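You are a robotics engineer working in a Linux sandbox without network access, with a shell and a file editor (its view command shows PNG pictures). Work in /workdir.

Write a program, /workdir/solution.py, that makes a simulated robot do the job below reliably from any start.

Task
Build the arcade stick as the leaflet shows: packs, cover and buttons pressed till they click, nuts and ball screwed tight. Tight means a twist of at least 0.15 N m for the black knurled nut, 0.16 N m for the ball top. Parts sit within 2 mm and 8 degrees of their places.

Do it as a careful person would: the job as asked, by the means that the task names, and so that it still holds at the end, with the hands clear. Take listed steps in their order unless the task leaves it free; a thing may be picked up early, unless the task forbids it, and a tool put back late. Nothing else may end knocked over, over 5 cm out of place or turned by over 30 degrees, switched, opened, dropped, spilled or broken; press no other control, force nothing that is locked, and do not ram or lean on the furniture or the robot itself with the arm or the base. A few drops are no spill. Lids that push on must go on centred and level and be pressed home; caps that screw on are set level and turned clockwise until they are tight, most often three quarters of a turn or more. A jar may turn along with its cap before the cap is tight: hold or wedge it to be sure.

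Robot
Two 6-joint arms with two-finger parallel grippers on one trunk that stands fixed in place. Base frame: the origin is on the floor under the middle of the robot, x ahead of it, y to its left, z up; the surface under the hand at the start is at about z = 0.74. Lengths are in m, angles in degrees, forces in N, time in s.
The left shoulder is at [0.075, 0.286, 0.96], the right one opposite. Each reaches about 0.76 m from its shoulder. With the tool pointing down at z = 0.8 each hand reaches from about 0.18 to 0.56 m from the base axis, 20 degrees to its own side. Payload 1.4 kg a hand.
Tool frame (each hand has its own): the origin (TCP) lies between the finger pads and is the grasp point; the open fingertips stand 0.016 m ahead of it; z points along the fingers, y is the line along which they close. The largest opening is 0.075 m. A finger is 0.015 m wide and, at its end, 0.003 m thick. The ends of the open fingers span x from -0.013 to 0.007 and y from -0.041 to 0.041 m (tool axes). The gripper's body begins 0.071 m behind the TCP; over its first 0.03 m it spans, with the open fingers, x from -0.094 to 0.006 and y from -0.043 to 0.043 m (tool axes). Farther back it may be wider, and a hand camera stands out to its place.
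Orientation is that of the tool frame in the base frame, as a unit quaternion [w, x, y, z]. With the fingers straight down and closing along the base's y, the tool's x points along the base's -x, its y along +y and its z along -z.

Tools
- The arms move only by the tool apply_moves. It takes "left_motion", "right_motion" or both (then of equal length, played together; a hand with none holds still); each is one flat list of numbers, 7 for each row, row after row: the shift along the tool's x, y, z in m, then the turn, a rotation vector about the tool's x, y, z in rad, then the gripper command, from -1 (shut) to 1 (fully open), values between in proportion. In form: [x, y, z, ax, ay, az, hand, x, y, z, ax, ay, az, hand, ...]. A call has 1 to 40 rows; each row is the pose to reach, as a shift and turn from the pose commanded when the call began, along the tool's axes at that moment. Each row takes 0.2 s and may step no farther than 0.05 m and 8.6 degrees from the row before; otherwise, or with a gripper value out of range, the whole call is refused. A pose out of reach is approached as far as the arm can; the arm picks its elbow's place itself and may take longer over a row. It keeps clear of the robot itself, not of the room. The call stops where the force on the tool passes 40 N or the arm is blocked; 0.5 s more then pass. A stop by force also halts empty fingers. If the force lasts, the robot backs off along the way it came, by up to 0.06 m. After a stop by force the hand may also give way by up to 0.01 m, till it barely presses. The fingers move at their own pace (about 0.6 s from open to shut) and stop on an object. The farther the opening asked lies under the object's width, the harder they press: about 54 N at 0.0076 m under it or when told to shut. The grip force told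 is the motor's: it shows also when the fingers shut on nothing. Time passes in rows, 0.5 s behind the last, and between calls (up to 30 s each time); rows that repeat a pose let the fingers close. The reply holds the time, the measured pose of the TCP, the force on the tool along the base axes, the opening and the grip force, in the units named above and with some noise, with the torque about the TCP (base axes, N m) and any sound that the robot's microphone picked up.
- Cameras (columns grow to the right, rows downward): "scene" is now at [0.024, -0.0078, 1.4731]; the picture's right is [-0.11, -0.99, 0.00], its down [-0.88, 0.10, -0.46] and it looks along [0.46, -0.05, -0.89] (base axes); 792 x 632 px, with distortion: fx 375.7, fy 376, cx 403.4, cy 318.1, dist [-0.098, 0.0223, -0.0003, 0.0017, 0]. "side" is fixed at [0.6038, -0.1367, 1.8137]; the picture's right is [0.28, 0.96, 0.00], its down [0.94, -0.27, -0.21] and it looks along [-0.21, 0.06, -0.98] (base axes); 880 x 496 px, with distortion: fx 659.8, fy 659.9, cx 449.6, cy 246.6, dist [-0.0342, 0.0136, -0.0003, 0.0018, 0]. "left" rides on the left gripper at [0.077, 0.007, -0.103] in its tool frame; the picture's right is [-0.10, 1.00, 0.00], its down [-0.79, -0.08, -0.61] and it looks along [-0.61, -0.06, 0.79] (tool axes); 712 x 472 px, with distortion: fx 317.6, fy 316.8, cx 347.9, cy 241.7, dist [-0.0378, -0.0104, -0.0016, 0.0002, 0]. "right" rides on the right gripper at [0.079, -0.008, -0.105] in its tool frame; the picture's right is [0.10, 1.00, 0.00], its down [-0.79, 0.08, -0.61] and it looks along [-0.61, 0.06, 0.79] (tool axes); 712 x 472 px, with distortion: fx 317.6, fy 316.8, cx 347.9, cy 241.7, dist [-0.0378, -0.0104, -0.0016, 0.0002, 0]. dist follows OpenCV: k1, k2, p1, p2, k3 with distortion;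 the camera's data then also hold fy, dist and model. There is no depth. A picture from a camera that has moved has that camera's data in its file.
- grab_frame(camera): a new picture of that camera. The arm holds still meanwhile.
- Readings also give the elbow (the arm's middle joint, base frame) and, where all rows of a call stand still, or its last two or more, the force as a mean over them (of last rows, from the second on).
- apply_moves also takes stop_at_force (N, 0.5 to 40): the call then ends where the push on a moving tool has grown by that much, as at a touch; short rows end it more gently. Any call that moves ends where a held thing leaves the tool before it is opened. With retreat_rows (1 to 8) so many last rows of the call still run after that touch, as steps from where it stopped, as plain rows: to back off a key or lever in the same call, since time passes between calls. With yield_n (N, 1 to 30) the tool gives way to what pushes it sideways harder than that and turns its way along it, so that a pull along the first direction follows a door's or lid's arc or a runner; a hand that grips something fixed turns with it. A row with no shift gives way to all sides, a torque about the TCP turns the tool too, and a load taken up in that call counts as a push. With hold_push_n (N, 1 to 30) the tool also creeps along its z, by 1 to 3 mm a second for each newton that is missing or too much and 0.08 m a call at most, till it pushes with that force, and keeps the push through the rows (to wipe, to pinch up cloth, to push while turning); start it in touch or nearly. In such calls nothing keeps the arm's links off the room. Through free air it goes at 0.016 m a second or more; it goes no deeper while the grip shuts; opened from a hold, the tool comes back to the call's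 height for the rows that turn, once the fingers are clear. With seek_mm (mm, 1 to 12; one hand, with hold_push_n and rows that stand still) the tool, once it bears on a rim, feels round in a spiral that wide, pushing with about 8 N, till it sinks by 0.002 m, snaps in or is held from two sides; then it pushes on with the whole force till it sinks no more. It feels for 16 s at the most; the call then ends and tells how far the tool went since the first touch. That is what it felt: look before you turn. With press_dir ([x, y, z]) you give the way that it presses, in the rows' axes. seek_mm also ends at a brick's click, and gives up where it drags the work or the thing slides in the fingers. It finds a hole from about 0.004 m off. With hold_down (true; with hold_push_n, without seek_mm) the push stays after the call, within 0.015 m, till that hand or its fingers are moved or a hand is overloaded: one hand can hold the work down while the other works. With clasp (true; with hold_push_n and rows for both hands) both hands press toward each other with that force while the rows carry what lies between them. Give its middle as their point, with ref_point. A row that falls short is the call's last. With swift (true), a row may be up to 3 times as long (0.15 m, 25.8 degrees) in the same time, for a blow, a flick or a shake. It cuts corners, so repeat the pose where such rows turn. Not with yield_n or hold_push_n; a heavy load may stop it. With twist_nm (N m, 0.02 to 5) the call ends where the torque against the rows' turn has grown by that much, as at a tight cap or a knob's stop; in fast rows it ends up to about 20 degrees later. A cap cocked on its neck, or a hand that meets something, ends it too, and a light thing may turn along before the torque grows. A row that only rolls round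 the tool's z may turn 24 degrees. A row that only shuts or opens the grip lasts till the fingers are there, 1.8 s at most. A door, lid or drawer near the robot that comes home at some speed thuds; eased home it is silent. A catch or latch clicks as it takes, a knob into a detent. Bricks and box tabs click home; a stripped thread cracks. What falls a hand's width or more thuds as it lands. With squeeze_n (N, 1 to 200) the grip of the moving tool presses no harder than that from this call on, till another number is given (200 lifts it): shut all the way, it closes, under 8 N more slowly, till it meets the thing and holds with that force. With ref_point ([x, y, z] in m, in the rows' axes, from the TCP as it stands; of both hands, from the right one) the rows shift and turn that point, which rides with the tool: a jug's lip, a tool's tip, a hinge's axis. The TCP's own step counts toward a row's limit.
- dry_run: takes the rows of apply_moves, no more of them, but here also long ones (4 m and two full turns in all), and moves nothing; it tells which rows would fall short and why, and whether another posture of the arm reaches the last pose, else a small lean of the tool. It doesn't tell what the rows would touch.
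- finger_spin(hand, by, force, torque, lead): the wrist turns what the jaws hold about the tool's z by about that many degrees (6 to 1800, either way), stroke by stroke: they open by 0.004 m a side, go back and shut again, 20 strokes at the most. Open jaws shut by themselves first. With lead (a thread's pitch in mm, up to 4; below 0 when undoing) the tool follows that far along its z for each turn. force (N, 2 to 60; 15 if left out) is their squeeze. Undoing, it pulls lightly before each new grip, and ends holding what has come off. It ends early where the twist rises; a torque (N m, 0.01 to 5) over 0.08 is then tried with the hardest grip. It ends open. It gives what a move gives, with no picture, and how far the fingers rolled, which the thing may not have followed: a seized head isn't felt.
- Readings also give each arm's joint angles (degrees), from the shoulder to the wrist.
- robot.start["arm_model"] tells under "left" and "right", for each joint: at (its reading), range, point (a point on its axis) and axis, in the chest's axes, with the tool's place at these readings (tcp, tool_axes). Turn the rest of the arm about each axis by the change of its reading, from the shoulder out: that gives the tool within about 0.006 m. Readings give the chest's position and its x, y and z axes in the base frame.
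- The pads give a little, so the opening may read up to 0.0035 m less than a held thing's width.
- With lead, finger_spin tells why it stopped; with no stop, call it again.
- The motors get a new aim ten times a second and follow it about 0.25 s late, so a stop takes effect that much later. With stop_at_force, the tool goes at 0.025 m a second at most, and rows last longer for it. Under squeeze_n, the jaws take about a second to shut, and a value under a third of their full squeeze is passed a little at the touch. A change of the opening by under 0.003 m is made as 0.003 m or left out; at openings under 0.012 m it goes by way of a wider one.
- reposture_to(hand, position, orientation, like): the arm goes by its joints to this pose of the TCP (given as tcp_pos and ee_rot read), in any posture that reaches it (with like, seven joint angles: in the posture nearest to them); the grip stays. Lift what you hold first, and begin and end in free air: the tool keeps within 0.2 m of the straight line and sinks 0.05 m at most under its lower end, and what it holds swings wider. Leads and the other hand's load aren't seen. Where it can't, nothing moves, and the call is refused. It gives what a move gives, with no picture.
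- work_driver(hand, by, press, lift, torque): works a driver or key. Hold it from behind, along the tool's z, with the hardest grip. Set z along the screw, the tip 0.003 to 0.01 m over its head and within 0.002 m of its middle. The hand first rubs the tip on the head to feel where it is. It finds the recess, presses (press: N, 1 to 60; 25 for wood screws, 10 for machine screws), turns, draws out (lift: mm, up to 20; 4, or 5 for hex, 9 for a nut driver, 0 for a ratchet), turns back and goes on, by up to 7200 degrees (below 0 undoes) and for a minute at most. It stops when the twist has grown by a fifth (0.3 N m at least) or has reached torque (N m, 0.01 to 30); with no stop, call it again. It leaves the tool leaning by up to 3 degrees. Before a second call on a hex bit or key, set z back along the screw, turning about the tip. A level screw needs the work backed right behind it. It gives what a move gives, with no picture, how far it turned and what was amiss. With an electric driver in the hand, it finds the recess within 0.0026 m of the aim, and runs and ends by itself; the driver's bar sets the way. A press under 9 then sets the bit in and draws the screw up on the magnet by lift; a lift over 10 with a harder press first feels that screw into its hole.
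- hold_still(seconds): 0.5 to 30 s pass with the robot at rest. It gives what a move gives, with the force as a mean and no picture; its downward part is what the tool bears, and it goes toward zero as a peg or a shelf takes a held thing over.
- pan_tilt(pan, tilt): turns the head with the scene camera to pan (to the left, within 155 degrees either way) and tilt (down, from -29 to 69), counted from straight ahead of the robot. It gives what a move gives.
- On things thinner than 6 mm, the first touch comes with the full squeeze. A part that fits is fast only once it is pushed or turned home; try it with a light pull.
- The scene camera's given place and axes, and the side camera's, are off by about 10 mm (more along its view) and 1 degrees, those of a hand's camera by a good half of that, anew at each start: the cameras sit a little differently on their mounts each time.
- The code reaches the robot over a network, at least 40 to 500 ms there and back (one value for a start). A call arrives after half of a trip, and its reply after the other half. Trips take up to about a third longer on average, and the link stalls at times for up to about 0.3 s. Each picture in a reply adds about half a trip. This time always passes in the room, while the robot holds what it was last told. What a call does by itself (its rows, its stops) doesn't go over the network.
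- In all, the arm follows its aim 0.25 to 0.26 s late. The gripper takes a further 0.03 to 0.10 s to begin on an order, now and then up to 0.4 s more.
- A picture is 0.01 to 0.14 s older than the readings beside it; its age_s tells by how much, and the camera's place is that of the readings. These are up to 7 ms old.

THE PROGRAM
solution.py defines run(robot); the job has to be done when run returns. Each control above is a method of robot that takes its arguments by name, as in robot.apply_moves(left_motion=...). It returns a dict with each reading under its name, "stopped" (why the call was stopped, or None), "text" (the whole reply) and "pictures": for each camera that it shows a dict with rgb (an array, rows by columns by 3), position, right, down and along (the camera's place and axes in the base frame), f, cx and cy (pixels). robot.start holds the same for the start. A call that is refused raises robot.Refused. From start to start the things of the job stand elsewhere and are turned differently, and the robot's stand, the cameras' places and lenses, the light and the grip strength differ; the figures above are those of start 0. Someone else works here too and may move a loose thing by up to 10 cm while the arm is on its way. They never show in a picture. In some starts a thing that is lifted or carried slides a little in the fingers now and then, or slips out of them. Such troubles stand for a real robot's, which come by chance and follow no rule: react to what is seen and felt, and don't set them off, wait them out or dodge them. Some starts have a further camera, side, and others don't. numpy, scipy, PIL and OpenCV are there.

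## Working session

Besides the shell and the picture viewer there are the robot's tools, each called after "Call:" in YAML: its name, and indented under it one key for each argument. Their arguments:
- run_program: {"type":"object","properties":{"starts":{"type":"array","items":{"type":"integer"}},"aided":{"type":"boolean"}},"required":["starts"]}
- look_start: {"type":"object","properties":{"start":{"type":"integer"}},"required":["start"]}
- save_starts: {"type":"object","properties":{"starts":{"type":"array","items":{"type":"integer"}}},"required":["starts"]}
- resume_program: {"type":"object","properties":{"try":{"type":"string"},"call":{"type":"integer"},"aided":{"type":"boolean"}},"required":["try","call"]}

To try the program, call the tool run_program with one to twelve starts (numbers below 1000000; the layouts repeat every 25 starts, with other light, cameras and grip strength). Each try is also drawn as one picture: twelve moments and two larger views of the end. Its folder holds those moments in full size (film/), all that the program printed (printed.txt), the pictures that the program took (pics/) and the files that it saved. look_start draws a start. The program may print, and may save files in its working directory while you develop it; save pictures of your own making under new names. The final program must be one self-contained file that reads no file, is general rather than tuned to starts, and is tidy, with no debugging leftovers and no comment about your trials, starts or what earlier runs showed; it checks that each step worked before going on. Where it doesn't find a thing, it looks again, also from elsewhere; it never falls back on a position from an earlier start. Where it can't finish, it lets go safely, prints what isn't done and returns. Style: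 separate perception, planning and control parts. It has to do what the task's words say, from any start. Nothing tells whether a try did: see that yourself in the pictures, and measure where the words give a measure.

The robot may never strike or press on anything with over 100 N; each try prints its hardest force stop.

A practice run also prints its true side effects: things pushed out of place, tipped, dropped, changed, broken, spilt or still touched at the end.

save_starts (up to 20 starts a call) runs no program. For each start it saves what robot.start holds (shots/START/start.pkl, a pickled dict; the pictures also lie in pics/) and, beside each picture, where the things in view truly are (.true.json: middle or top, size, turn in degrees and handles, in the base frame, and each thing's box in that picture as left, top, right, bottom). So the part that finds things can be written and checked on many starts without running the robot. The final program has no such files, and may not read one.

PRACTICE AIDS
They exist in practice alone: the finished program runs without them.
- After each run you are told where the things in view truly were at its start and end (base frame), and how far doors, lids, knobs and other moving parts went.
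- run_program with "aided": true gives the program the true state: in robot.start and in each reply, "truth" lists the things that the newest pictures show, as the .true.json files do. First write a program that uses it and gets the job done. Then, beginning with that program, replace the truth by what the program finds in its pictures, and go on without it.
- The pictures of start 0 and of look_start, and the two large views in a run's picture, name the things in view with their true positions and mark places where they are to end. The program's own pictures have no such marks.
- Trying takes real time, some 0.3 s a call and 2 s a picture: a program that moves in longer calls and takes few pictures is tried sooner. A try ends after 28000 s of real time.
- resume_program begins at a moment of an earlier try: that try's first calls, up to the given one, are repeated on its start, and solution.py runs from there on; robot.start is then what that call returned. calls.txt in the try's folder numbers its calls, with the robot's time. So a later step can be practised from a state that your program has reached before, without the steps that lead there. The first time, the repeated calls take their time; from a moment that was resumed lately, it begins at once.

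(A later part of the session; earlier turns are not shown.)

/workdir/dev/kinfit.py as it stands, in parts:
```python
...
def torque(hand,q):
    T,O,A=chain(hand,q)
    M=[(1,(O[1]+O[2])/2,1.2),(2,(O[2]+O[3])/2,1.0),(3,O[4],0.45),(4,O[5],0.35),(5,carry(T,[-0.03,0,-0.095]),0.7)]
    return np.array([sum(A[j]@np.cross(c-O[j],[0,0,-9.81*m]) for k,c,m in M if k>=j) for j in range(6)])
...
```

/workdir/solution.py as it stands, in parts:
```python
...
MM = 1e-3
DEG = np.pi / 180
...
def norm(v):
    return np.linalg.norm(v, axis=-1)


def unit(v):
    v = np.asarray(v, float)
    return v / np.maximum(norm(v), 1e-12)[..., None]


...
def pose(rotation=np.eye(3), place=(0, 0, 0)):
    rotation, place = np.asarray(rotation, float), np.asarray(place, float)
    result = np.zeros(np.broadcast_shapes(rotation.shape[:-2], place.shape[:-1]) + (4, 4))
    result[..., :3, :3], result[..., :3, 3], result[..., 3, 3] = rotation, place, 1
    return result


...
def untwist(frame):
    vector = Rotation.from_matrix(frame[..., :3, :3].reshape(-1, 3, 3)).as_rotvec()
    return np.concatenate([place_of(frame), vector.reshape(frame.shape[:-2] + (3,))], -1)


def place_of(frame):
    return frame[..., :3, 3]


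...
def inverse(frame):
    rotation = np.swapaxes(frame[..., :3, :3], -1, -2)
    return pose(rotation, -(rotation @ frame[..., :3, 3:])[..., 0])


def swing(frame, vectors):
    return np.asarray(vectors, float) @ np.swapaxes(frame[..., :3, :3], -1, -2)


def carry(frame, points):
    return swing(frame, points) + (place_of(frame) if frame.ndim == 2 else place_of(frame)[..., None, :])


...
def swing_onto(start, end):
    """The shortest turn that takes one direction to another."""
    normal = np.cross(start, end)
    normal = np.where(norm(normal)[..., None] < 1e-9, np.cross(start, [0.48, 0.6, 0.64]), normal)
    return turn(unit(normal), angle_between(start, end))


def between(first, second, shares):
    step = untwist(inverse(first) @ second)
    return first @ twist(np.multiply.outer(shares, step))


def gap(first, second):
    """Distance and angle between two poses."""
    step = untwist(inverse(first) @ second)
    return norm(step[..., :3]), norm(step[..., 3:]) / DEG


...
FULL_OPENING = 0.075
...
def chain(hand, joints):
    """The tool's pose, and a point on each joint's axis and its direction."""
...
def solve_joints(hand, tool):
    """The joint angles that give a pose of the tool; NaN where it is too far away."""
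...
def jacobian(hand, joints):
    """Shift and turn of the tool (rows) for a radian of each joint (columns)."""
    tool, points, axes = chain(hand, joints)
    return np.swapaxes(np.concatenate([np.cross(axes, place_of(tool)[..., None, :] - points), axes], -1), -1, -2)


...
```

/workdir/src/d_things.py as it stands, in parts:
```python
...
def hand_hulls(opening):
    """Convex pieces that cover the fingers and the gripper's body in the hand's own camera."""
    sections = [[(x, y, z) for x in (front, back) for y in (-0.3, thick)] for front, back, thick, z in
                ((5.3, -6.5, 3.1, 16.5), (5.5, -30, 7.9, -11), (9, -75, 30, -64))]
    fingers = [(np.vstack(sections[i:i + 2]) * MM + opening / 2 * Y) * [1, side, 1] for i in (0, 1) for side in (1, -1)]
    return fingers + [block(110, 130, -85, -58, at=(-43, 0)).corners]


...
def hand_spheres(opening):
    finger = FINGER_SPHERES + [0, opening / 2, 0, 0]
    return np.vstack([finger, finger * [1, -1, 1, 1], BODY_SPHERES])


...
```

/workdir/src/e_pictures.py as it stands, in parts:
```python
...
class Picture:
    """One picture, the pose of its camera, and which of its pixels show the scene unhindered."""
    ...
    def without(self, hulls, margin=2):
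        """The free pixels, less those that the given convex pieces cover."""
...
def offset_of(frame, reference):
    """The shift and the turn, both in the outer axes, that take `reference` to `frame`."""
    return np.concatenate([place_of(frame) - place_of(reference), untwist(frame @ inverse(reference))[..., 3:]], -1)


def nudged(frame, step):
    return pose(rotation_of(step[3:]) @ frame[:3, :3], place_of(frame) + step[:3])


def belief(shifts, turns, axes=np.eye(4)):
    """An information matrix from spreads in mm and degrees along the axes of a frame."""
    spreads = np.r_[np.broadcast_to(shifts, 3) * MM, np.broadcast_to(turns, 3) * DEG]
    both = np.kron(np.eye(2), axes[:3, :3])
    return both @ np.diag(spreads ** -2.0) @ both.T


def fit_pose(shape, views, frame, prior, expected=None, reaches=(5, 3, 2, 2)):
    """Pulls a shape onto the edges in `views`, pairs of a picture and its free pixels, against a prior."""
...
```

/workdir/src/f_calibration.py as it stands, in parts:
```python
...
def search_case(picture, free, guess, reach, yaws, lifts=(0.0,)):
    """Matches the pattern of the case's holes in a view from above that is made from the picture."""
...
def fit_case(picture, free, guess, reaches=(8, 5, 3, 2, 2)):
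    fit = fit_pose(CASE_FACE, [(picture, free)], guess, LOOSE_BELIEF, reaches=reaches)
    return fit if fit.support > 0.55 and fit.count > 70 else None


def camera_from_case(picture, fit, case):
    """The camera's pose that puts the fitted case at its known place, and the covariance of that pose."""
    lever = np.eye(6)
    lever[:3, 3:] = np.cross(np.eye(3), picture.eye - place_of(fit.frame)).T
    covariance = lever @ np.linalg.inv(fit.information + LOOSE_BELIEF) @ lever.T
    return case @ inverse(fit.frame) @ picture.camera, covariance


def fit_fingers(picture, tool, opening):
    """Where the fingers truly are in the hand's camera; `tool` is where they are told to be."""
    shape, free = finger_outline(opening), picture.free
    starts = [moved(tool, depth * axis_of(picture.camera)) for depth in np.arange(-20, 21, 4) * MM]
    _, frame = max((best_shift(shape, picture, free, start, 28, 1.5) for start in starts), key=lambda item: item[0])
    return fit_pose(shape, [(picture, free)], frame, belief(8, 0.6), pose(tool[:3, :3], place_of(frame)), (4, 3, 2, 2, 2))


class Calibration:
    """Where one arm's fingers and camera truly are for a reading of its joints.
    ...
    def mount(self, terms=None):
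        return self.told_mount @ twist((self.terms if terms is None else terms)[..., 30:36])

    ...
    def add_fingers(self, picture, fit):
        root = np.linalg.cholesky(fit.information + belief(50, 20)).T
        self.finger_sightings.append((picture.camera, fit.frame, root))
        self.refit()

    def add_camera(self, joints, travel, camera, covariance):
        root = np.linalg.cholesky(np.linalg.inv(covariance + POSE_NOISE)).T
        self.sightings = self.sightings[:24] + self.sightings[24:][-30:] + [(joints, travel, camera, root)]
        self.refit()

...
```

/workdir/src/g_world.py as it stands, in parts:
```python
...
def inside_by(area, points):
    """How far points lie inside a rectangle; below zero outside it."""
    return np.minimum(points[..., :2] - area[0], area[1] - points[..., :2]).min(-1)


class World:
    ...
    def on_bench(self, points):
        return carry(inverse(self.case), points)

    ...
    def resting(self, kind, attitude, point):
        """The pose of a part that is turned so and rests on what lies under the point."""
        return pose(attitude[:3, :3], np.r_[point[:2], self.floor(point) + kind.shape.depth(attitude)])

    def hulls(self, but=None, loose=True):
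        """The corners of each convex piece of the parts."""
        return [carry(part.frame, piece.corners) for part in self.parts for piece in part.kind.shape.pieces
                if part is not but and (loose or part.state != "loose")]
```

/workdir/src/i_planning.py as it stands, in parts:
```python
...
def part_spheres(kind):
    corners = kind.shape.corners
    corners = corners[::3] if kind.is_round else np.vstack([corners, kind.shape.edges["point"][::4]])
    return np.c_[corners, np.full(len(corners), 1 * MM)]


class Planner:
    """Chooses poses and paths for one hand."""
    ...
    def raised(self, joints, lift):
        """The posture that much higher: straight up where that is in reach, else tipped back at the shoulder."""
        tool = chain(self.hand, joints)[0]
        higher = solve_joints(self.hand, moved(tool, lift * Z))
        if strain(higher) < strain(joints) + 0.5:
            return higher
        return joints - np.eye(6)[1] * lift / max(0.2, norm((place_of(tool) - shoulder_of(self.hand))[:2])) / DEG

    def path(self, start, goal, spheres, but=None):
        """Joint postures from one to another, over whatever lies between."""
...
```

```bash
cd /workdir && cat > src/h_parts.py <<'E'
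# ======================================================================================================================
# Perception: the parts
# ======================================================================================================================

def levelled(kind, frame):
    """The attitude in which the part can rest that is nearest to the given one."""
    up, ups = frame[2, :3], (np.array(kind.rests)[:, None] @ kind.spins)[..., 2, :3].reshape(-1, 3)
    nearest = ups[(ups @ up).argmax()]
    if kind.is_round:
        nearest = np.r_[unit(up[:2] + 1e-9) * norm(nearest[:2]), nearest[2]]
    return pose((swing_onto(swing(frame, nearest), Z) @ frame)[:3, :3], place_of(frame))


def refine_resting(world, kind, frame, views, reaches=(5, 3, 2, 2)):
    """Fits a loose part. It lies flat, unless it lies across the edge of the mat."""
    flat = world.resting(kind, levelled(kind, frame), place_of(frame))
    fit = fit_pose(kind.shape, views, flat, belief((10, 10, 0.4), (1, 1, 25)), reaches=reaches)
    if abs(inside_by(MAT_AREA, world.on_bench(place_of(frame)))) < kind.shape.radius:
        tilted = fit_pose(kind.shape, views, frame, belief((10, 10, 3), (15, 15, 25)), reaches=reaches)
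        fit = tilted if tilted.support > fit.support + 0.04 else fit
    return fit


def fit_held(picture, kind, tool, in_hand, play):
    """Fits a part between the fingers, where it may have slid by about `play` mm; gives its pose in the tool's frame."""
    frame = tool @ in_hand
    prior = belief((play, 0.4, play), (1, 1.5 * play, 1), tool)
    fit = fit_pose(kind.shape, [(picture, picture.free)], frame, prior, reaches=(max(4, 3 * play), 4, 3, 2, 2))
    return Fit(inverse(tool) @ fit.frame, fit.information, fit.support, fit.count)


E
cat > src/j_control.py <<'E'
# ======================================================================================================================
# Control
# ======================================================================================================================

STIFFNESS = np.array([80, 80, 80, 10, 10, 10]) * DEG
FRICTION = np.array([0.25, 1.0, 0.6, 0.6, 0.55, 0.45])
BACKLASH = 0.14
ROW_SHIFT, ROW_TURN, ROWS_PER_CALL = 0.048, 8.4, 40
WHOLE_ARM, WRIST_ONLY, SHOULDER_ONLY = np.array([1, -1, 1, 1, 1, 1]), np.array([0, 0, 0, 1, 1, 1]), np.eye(6)[1]


class Mishap(Exception):
    """A step did not go as planned and has to be taken up again."""


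class Arm:
    """Drives one arm by its joints. They are soft and they stick, so where they are differs from their aim."""

    def __init__(self, robot, hand):
        self.robot, self.hand = robot, hand
        self.read(robot.start)
        self.aim, self.opening_aim, self.travel = self.joints, FULL_OPENING, np.zeros(6)
        self.aim_known = False

    def read(self, reply):
        """Takes the joint angles, and makes them finer by the tool's pose, which is told with more digits."""
        rough = np.delete(reply[f"{self.hand}_joint angles"], 2)
        rotation = Rotation.from_quat(np.roll(reply[f"{self.hand}_ee_rot"], -1)).as_matrix()
        miss = offset_of(pose(rotation, reply[f"{self.hand}_tcp_pos"]), chain(self.hand, rough)[0])
        weights = np.repeat([1 / 3e-5, 1 / 6e-4], 3)
        slopes = np.vstack([jacobian(self.hand, rough) * DEG * weights[:, None], np.eye(6) / 0.03])
        self.joints = rough + np.linalg.lstsq(slopes, np.r_[miss * weights, np.zeros(6)], rcond=None)[0]
        self.opening, self.reply = reply[f"{self.hand}_gripper_width"], reply

    def within_row_limits(self, postures):
        rows = [self.aim]
        for posture in postures:
            for count in itertools.count(1):
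                steps = np.linspace(rows[-1], posture, count + 1)
                tools = chain(self.hand, steps)[0]
                shifts, turns = gap(tools[:-1], tools[1:])
                if shifts.max() < ROW_SHIFT and turns.max() < ROW_TURN:
                    break
            rows += list(steps[1:])
        return np.array(rows[1:])

    def play(self, postures, opening=None, **options):
        """Aims at one posture after the other; tells whether it got through them."""
        self.opening_aim = self.opening_aim if opening is None else float(np.clip(opening, 0, FULL_OPENING))
        postures = self.within_row_limits(postures)
        for chunk in np.split(postures, range(ROWS_PER_CALL, len(postures), ROWS_PER_CALL)):
            steps = untwist(inverse(chain(self.hand, self.aim)[0]) @ chain(self.hand, chunk)[0])
            rows = np.c_[steps, np.full(len(steps), 2 * self.opening_aim / FULL_OPENING - 1)]
            joints = self.joints
            self.read(self.robot.apply_moves(**{f"{self.hand}_motion": rows.ravel().tolist()}, **options))
            note("play", hand=self.hand, aims=chunk, joints=self.joints, options=options, text=self.reply["text"], stopped=self.reply["stopped"])  # dev
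            if self.reply["stopped"] or "out of reach" in self.reply["text"]:
                self.aim, self.aim_known = self.joints, False
                return False
            self.aim = chunk[-1]
            for aim in chunk:
                joints, before = np.clip(joints, aim - FRICTION, aim + FRICTION), joints
                self.travel = np.clip(self.travel + (joints - before) / BACKLASH, -1, 1)
        return True

    def find_aim(self, posture):
        """Goes to a posture by a command that does not build on the last one."""
        tool = chain(self.hand, posture)[0]
        quaternion = np.roll(Rotation.from_matrix(tool[:3, :3]).as_quat(), 1)
        self.read(self.robot.reposture_to(hand=self.hand, position=place_of(tool).tolist(), orientation=quaternion.tolist(),
                                          like=np.insert(posture, 2, 0).tolist()))
        note("find_aim", hand=self.hand, aims=posture[None], joints=self.joints, text=self.reply["text"], stopped=self.reply["stopped"])  # dev
        self.aim, self.aim_known = posture, True

    def settle(self, posture, joints=WHOLE_ARM, first=3.0, count=20):
        """Shakes the joints loose round a posture, less and less, so that they come to rest right on it."""
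        swings = np.linspace(first, 0.6, count) * (-1) ** np.arange(count)
        return self.play([posture, *(posture + swings[:, None] * FRICTION * joints), posture])

    def lead(self, postures):
        """The aims that pull the joints through the postures against their friction."""
        steps = np.diff(np.vstack([self.joints, postures]), axis=0)
        return postures + FRICTION * np.clip(np.cumsum(steps, 0) / 0.15, -1, 1)

    def bearing(self, posture, force=np.zeros(3), torque=np.zeros(3)):
        """The aim at which the tool, held up at `posture`, exerts a force and a torque."""
        return posture + jacobian(self.hand, posture).T @ np.r_[force, torque] / STIFFNESS

    def clicked(self):
        return "click" in self.reply["text"].lower()


class Hand:
    """An arm with its camera and its calibration: it moves the fingers to where they truly are to be."""

    def __init__(self, robot, name, world):
        self.robot, self.name, self.world = robot, name, world
        self.arm = Arm(robot, name)
        picture, tool = Picture(robot.start["pictures"][name]), chain(name, self.arm.joints)[0]
        self.calibration = Calibration(name, inverse(tool) @ picture.told)
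        self.calibration.add_fingers(picture, fit_fingers(picture, tool, self.arm.opening))
        self.planner = Planner(world, self.calibration)
        self.correction = np.eye(4)
        self.part, self.in_hand, self.width = None, np.eye(4), 0.0

    def tool_at(self, joints):
        return self.correction @ self.calibration.tool(joints, self.arm.travel)

    def joints_at(self, tools):
        return self.calibration.joints(inverse(self.correction) @ tools) - self.calibration.terms[12:18] * self.arm.travel

    @property
    def tool(self):
        return self.tool_at(self.arm.joints)

    def spheres(self):
        spheres = hand_spheres(max(self.arm.opening, self.arm.opening_aim))
        if self.part is None:
            return spheres
        load = part_spheres(self.part.kind)
        return np.vstack([spheres, np.c_[carry(self.in_hand, load[:, :3]), load[:, 3]]])

    def look(self):
        """A picture with its camera's true pose. What it shows of the case also improves the calibration."""
        arm, calibration, world = self.arm, self.calibration, self.world
        picture = Picture(self.robot.grab_frame(camera=self.name)["pictures"][self.name])
        joints = solve_joints(self.name, picture.told @ inverse(calibration.told_mount))
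        tool = calibration.tool(joints, arm.travel)
        picture.camera = tool @ calibration.mount()
        picture.free = picture.without([carry(tool, hull) for hull in hand_hulls(arm.opening)], 3)
        if self.part is not None:
            self.part.frame = tool @ self.in_hand
        free = picture.without(world.hulls(loose=False), 4)
        practised = len(calibration.sightings) > 2
        fit = fit_case(picture, free, world.case) if practised else None
        if fit is None and len(calibration.sightings) < 8:
            fit = fit_case(picture, free, search_case(picture, free, world.case, 0.06, range(-6, 7, 3), (-0.015, 0, 0.015)))
        predicted = picture.camera  # dev
        if fit is not None:
            camera, covariance = camera_from_case(picture, fit, world.case)
            calibration.add_camera(joints, arm.travel, camera, covariance)
            picture.camera = calibration.tool(joints, arm.travel) @ calibration.mount()
            picture.camera = nudged(picture.camera, POSE_NOISE @ np.linalg.solve(POSE_NOISE + covariance, offset_of(camera, picture.camera)))
        self.correction = picture.camera @ inverse(calibration.tool(joints, arm.travel) @ calibration.mount())
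        picture.tool = picture.camera @ inverse(calibration.mount())
        note("look", picture=picture, hand=self.name, joints=joints, travel=arm.travel, predicted=predicted, opening=arm.opening, seen=fit and (camera, covariance, fit.support, fit.count))  # dev
        return picture

    def follow(self, postures, opening=None):
        if not self.arm.play(postures, opening):
            raise Mishap(f"the {self.name} arm was stopped: {self.arm.reply['stopped']}")

    def go_by_joints(self, goal, opening=None):
        """A free move, over whatever lies between; it pauses at the corners so as not to cut them."""
        if not np.isfinite(goal).all():
            raise Mishap(f"a pose is out of the {self.name} arm's reach")
        if not self.arm.aim_known:
            self.arm.find_aim(self.arm.joints)
        self.correction = np.eye(4)
        self.arm.opening_aim = self.arm.opening_aim if opening is None else opening
        corners = self.planner.path(self.arm.joints, goal, self.spheres(), self.part)
        self.follow(np.repeat(corners, 2, 0), opening)

    def go(self, tool, opening=None):
        self.go_by_joints(self.calibration.joints(tool), opening)

    def park(self):
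        if abs(self.arm.joints - PARKED).max() > 5:
            self.go_by_joints(PARKED)

    def line(self, start, goal, step):
        distance, angle = gap(start, goal)
        count = int(max(distance / step, angle / 5)) + 1
        postures = self.joints_at(between(start, goal, np.arange(1, count + 1) / count))
        if not np.isfinite(postures).all():
            raise Mishap(f"a pose is out of the {self.name} arm's reach")
        return postures

    def glide(self, goal, step=5 * MM):
        """A straight, slow move."""
        aims = self.arm.lead(self.line(self.tool, goal, step))
        self.follow([*aims, aims[-1]])

    def rise(self, height, step=8 * MM):
        aims = self.arm.lead(np.array([self.planner.raised(self.arm.joints, lift) for lift in
                                       np.linspace(0, height, int(height / step) + 2)[1:]]))
        self.follow([*aims, aims[-1]])

    def grip(self, opening, squeeze=None):
        options = {} if squeeze is None else {"squeeze_n": squeeze}
        self.arm.play([self.arm.aim] * (1 if squeeze is None else 3), opening, **options)

    def swung(self, joints, point, height):
        """The posture in which the shoulder alone has brought a point of the tool to a height."""
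        for _ in range(2):
            heights = carry(self.tool_at(joints + np.outer([0, 0.1], SHOULDER_ONLY)), point[None])[:, 0, 2]
            joints = joints + SHOULDER_ONLY * 0.1 * (height - heights[0]) / (heights[1] - heights[0])
        return joints

    def miss(self, joints, in_hand, goal):
        """The error of a frame that rides with the tool when the shoulder has swung it down to its goal."""
        return offset_of(self.tool_at(self.swung(joints, place_of(in_hand), goal[2, 3])) @ in_hand, goal)

    def line_up(self, in_hand, goal, tolerance, yaw_tolerance=30.0):
        """Trims the wrist till a swing of the shoulder alone takes the frame `in_hand` through `goal`.

        All other joints stay stuck during that swing, so it is exact however jerkily the shoulder moves.
        """
        allowed = np.array([tolerance, tolerance, 1, 3 * DEG, 3 * DEG, yaw_tolerance * DEG])
        for _ in range(5):
            misses = np.array([self.miss(self.arm.joints + step, in_hand, goal) for step in np.eye(6)[2:] * 0.1 * WRIST_ONLY]) / allowed
            note("line_up", miss=misses[0] * allowed)  # dev
            if norm(misses[0, :2]) < 1 and abs(misses[0, 5]) < 1:
                return True
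            slopes = (misses[1:] - misses[0]) / 0.1
            trim = -np.linalg.solve(slopes @ slopes.T + 0.1 * np.eye(3), slopes @ misses[0])
            self.arm.settle(np.r_[self.arm.aim[:3], self.arm.joints[3:] + trim], WRIST_ONLY, 2.6, 12)
        return False


E
cat > dev/devhead.py <<'E'
import os,pickle,time,re,traceback,sys
np.set_printoptions(precision=2,suppress=True,linewidth=190)
LOG=[]; ROBOT=[None]; NCALL=[0]
def note(tag,**kw):
    if 'picture' in kw:
        p=kw.pop('picture'); kw.update(camera=p.camera,told=p.told,tool=getattr(p,'tool',None)); p.number=NCALL[0]
    LOG.append(dict(tag=tag,call=NCALL[0],cpu=time.process_time(),**kw))
    if tag=='say': 
        with open('say.txt','a') as f: f.write('%d %s\n'%(NCALL[0],kw['text']))
def say(*a): note('say',text=' '.join(str(x) for x in a))
def dump(): pickle.dump(LOG,open('log.pkl','wb'))
class Counted:
    def __init__(s,r): s.r=r; s.start=r.start; s.Refused=r.Refused
    def __getattr__(s,n):
        def f(**kw):
            NCALL[0]+=1; r=getattr(s.r,n)(**kw)
            if 'truth' in r: LOG.append(dict(tag='truth',call=NCALL[0],truth=r['truth']))
            extra=[l for l in r.get('text','').split('\n') if not re.match(r'(t:|left_|right_|chest|head |(left|right) joints allow)',l)]
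            if n!='grab_frame' and (extra or r.get('stopped')): say('   >>',n,r.get('stopped'),' | '.join(extra)[:400])
            return r
        return f
PU=np.array([MM]*3+[DEG]*3)
E
cat > dev/build.py <<'E'
import glob,sys
# usage: build.py [final | extra files...]
src=''.join(open(f).read() for f in sorted(glob.glob('/workdir/src/[a-z]_*.py')))
if sys.argv[1:]==['final']:
    src=''.join(l for l in src.splitlines(True) if not l.rstrip().endswith('# dev'))
else:
    src+='\n'+open('/workdir/dev/devhead.py').read()+''.join('\n'+open(f).read() for f in sys.argv[1:])
open('/workdir/solution.py','w').write(src.rstrip()+'\n'); compile(src,'solution.py','exec'); print(len(src.splitlines()),'lines')
E
python3 - <<'E'
import pickle
T=pickle.load(open('/workdir/dev/truth.pkl','rb'))
for t in T[0]: print(t)
E
grep -n "viewpoint\|tool_pose" dev/e3.py | head; cat dev/e3.py | head -30
```

```text
{'name': 'lever unit', 'centre': [0.445, 0.125, 0.782], 'size': [0.054, 0.104, 0.069], 'yaw': -90.0, 'tilt': 0, 'foot_top_z': [0.748, 0.817], 'box': [550, 216, 602, 286]}
{'name': 'shaft sleeve', 'centre': [0.262, -0.114, 0.762], 'size': [0.014, 0.014, 0.029], 'yaw': 94.0, 'tilt': 0, 'foot_top_z': [0.748, 0.777], 'box': [398, 181, 409, 194]}
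{'name': 'dust washer', 'centre': [0.335, 0.165, 0.758], 'size': [0.038, 0.038, 0.002], 'yaw': -90.0, 'tilt': 0, 'foot_top_z': [0.757, 0.759], 'box': [565, 174, 588, 195]}
{'name': 'battery pack', 'centre': [0.45, 0.285, 0.756], 'size': [0.048, 0.028, 0.018], 'yaw': 158.0, 'tilt': 20, 'foot_top_z': [0.74, 0.772], 'box': [656, 213, 677, 247]}
{'name': 'encoder module', 'centre': [0.491, 0.185, 0.757], 'size': [0.042, 0.028, 0.018], 'yaw': 19.0, 'tilt': 0, 'foot_top_z': [0.748, 0.766], 'box': [602, 254, 634, 285]}
{'name': 'bay cover', 'centre': [0.27, 0.19, 0.755], 'size': [0.121, 0.042, 0.014], 'yaw': -90.0, 'tilt': 0, 'foot_top_z': [0.748, 0.762], 'box': [541, 125, 616, 168]}
{'name': 'black knurled nut', 'centre': [0.296, -0.308, 0.755], 'size': [0.022, 0.022, 0.014], 'yaw': 8.0, 'tilt': 0, 'foot_top_z': [0.748, 0.762], 'box': [288, 232, 302, 246]}
{'name': 'black knurled nut', 'centre': [0.264, 0.102, 0.755], 'size': [0.022, 0.022, 0.014], 'yaw': -106.0, 'tilt': 0, 'foot_top_z': [0.748, 0.762], 'box': [521, 153, 534, 163]}
{'name': 'ball top', 'centre': [0.313, 0.333, 0.757], 'size': [0.035, 0.035, 0.033], 'yaw': 159.0, 'tilt': 155, 'foot_top_z': [0.733, 0.78], 'box': [656, 137, 676, 158]}
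{'name': 'small white button', 'centre': [0.407, -0.457, 0.762], 'size': [0.027, 0.027, 0.029], 'yaw': -88.0, 'tilt': 0, 'foot_top_z': [0.748, 0.777], 'box': [210, 319, 229, 337]}
{'name': 'small orange button', 'centre': [0.228, -0.199, 0.762], 'size': [0.027, 0.027, 0.029], 'yaw': 93.0, 'tilt': 0, 'foot_top_z': [0.748, 0.777], 'box': [340, 173, 357, 191]}
{'name': 'small white button', 'centre': [0.254, -0.441, 0.762], 'size': [0.027, 0.027, 0.029], 'yaw': 30.0, 'tilt': 0, 'foot_top_z': [0.748, 0.777], 'box': [200, 227, 220, 245]}
{'name': 'large red button', 'centre': [0.468, -0.351, 0.762], 'size': [0.033, 0.033, 0.029], 'yaw': 3.0, 'tilt': 0, 'foot_top_z': [0.748, 0.777], 'box': [281, 336, 304, 358]}
{'name': 'large yellow button', 'centre': [0.313, -0.438, 0.762], 'size': [0.033, 0.033, 0.029], 'yaw': 146.0, 'tilt': 0, 'foot_top_z': [0.748, 0.777], 'box': [207, 258, 231, 280]}
{'name': 'large green button', 'centre': [0.404, -0.359, 0.762], 'size': [0.033, 0.033, 0.029], 'yaw': 173.0, 'tilt': 0, 'foot_top_z': [0.748, 0.777], 'box': [267, 298, 290, 320]}
{'name': 'large blue button', 'centre': [0.246, -0.343, 0.762], 'size': [0.033, 0.033, 0.029], 'yaw': 140.0, 'tilt': 0, 'foot_top_z': [0.748, 0.777], 'box': [256, 204, 278, 226]}
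def jmove(A,q1,g=None,hold=1):
    q0=ik(A.h,A.p,A.R); g=A.g if g is None else g
    for n in range(1,200):
        P=[fk(A.h,q0+(q1-q0)*i/n) for i in range(n+1)]
        if all(np.linalg.norm(a[0]-b[0])<0.045 and np.degrees(Rot.from_matrix(a[1].T@b[1]).magnitude())<8.2 for a,b in zip(P,P[1:])): break
    P=P[1:]+[P[-1]]*hold
    for k in range(0,len(P),40):
        rows=[]
        for p,R in P[k:k+40]: rows+=list(A.R.T@(p-A.p))+list(Rot.from_matrix(A.R.T@R).as_rotvec())+[g]
        A.last=A.r.apply_moves(**{A.h+'_motion':[float(x) for x in rows]}); A.p,A.R=P[k:k+40][-1]
    A.g=g; A.qc=q1; A.q0=q0
    q=np.array(A.last[A.h+'_joint angles'])[[0,1,3,4,5,6]]
    print(A.h,np.round(q1,1),'dq',np.round(q-q1,1),'dir',np.sign(q1-q0),A.last['stopped'],[l for l in A.last['text'].split('\n') if 'reach' in l or 'clear' in l])
def snap(robot,A,tag):
    r=grab(robot,A.h,tag); LOG[-1]=(tag,A.h,r,A.last,A.qc,A.q0)
def run(robot):
    t0=time.time()
    L,R=Arm(robot,'left'),Arm(robot,'right')
    park={'left':np.array([-45,10,90,80,90,-15.]),'right':np.array([-45,10,90,80,90,-15.])}
    jmove(R,park['right']); jmove(L,park['left'])
    robot.pan_tilt(pan=0,tilt=58)
    r=grab(robot,'scene'); w=[t for t in r['truth'] if t['name']=='dust washer'][0]['centre']
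    c=np.array([w[0]+0.065,w[1]-0.255,0.79]); rng=np.random.default_rng(1)
    print(robot.dry_run(left_motion=[0,0,0.01,0,0,0,1]))
    print('wall',time.time()-t0)
    for A in (L,R):
        n=0
        while n<16:
            tgt=c+rng.uniform(-1,1,3)*[0.06,0.12,0]; Rr=rz(rng.uniform(-130,130))@rx(rng.uniform(-25,25))@ry(-rng.uniform(-25,35))@DOWN
            a=np.radians(rng.uniform(10,25)); ray=np.array([-np.sin(a),rng.uniform(-.5,.5),np.cos(a)]); ray/=np.linalg.norm(ray)
```

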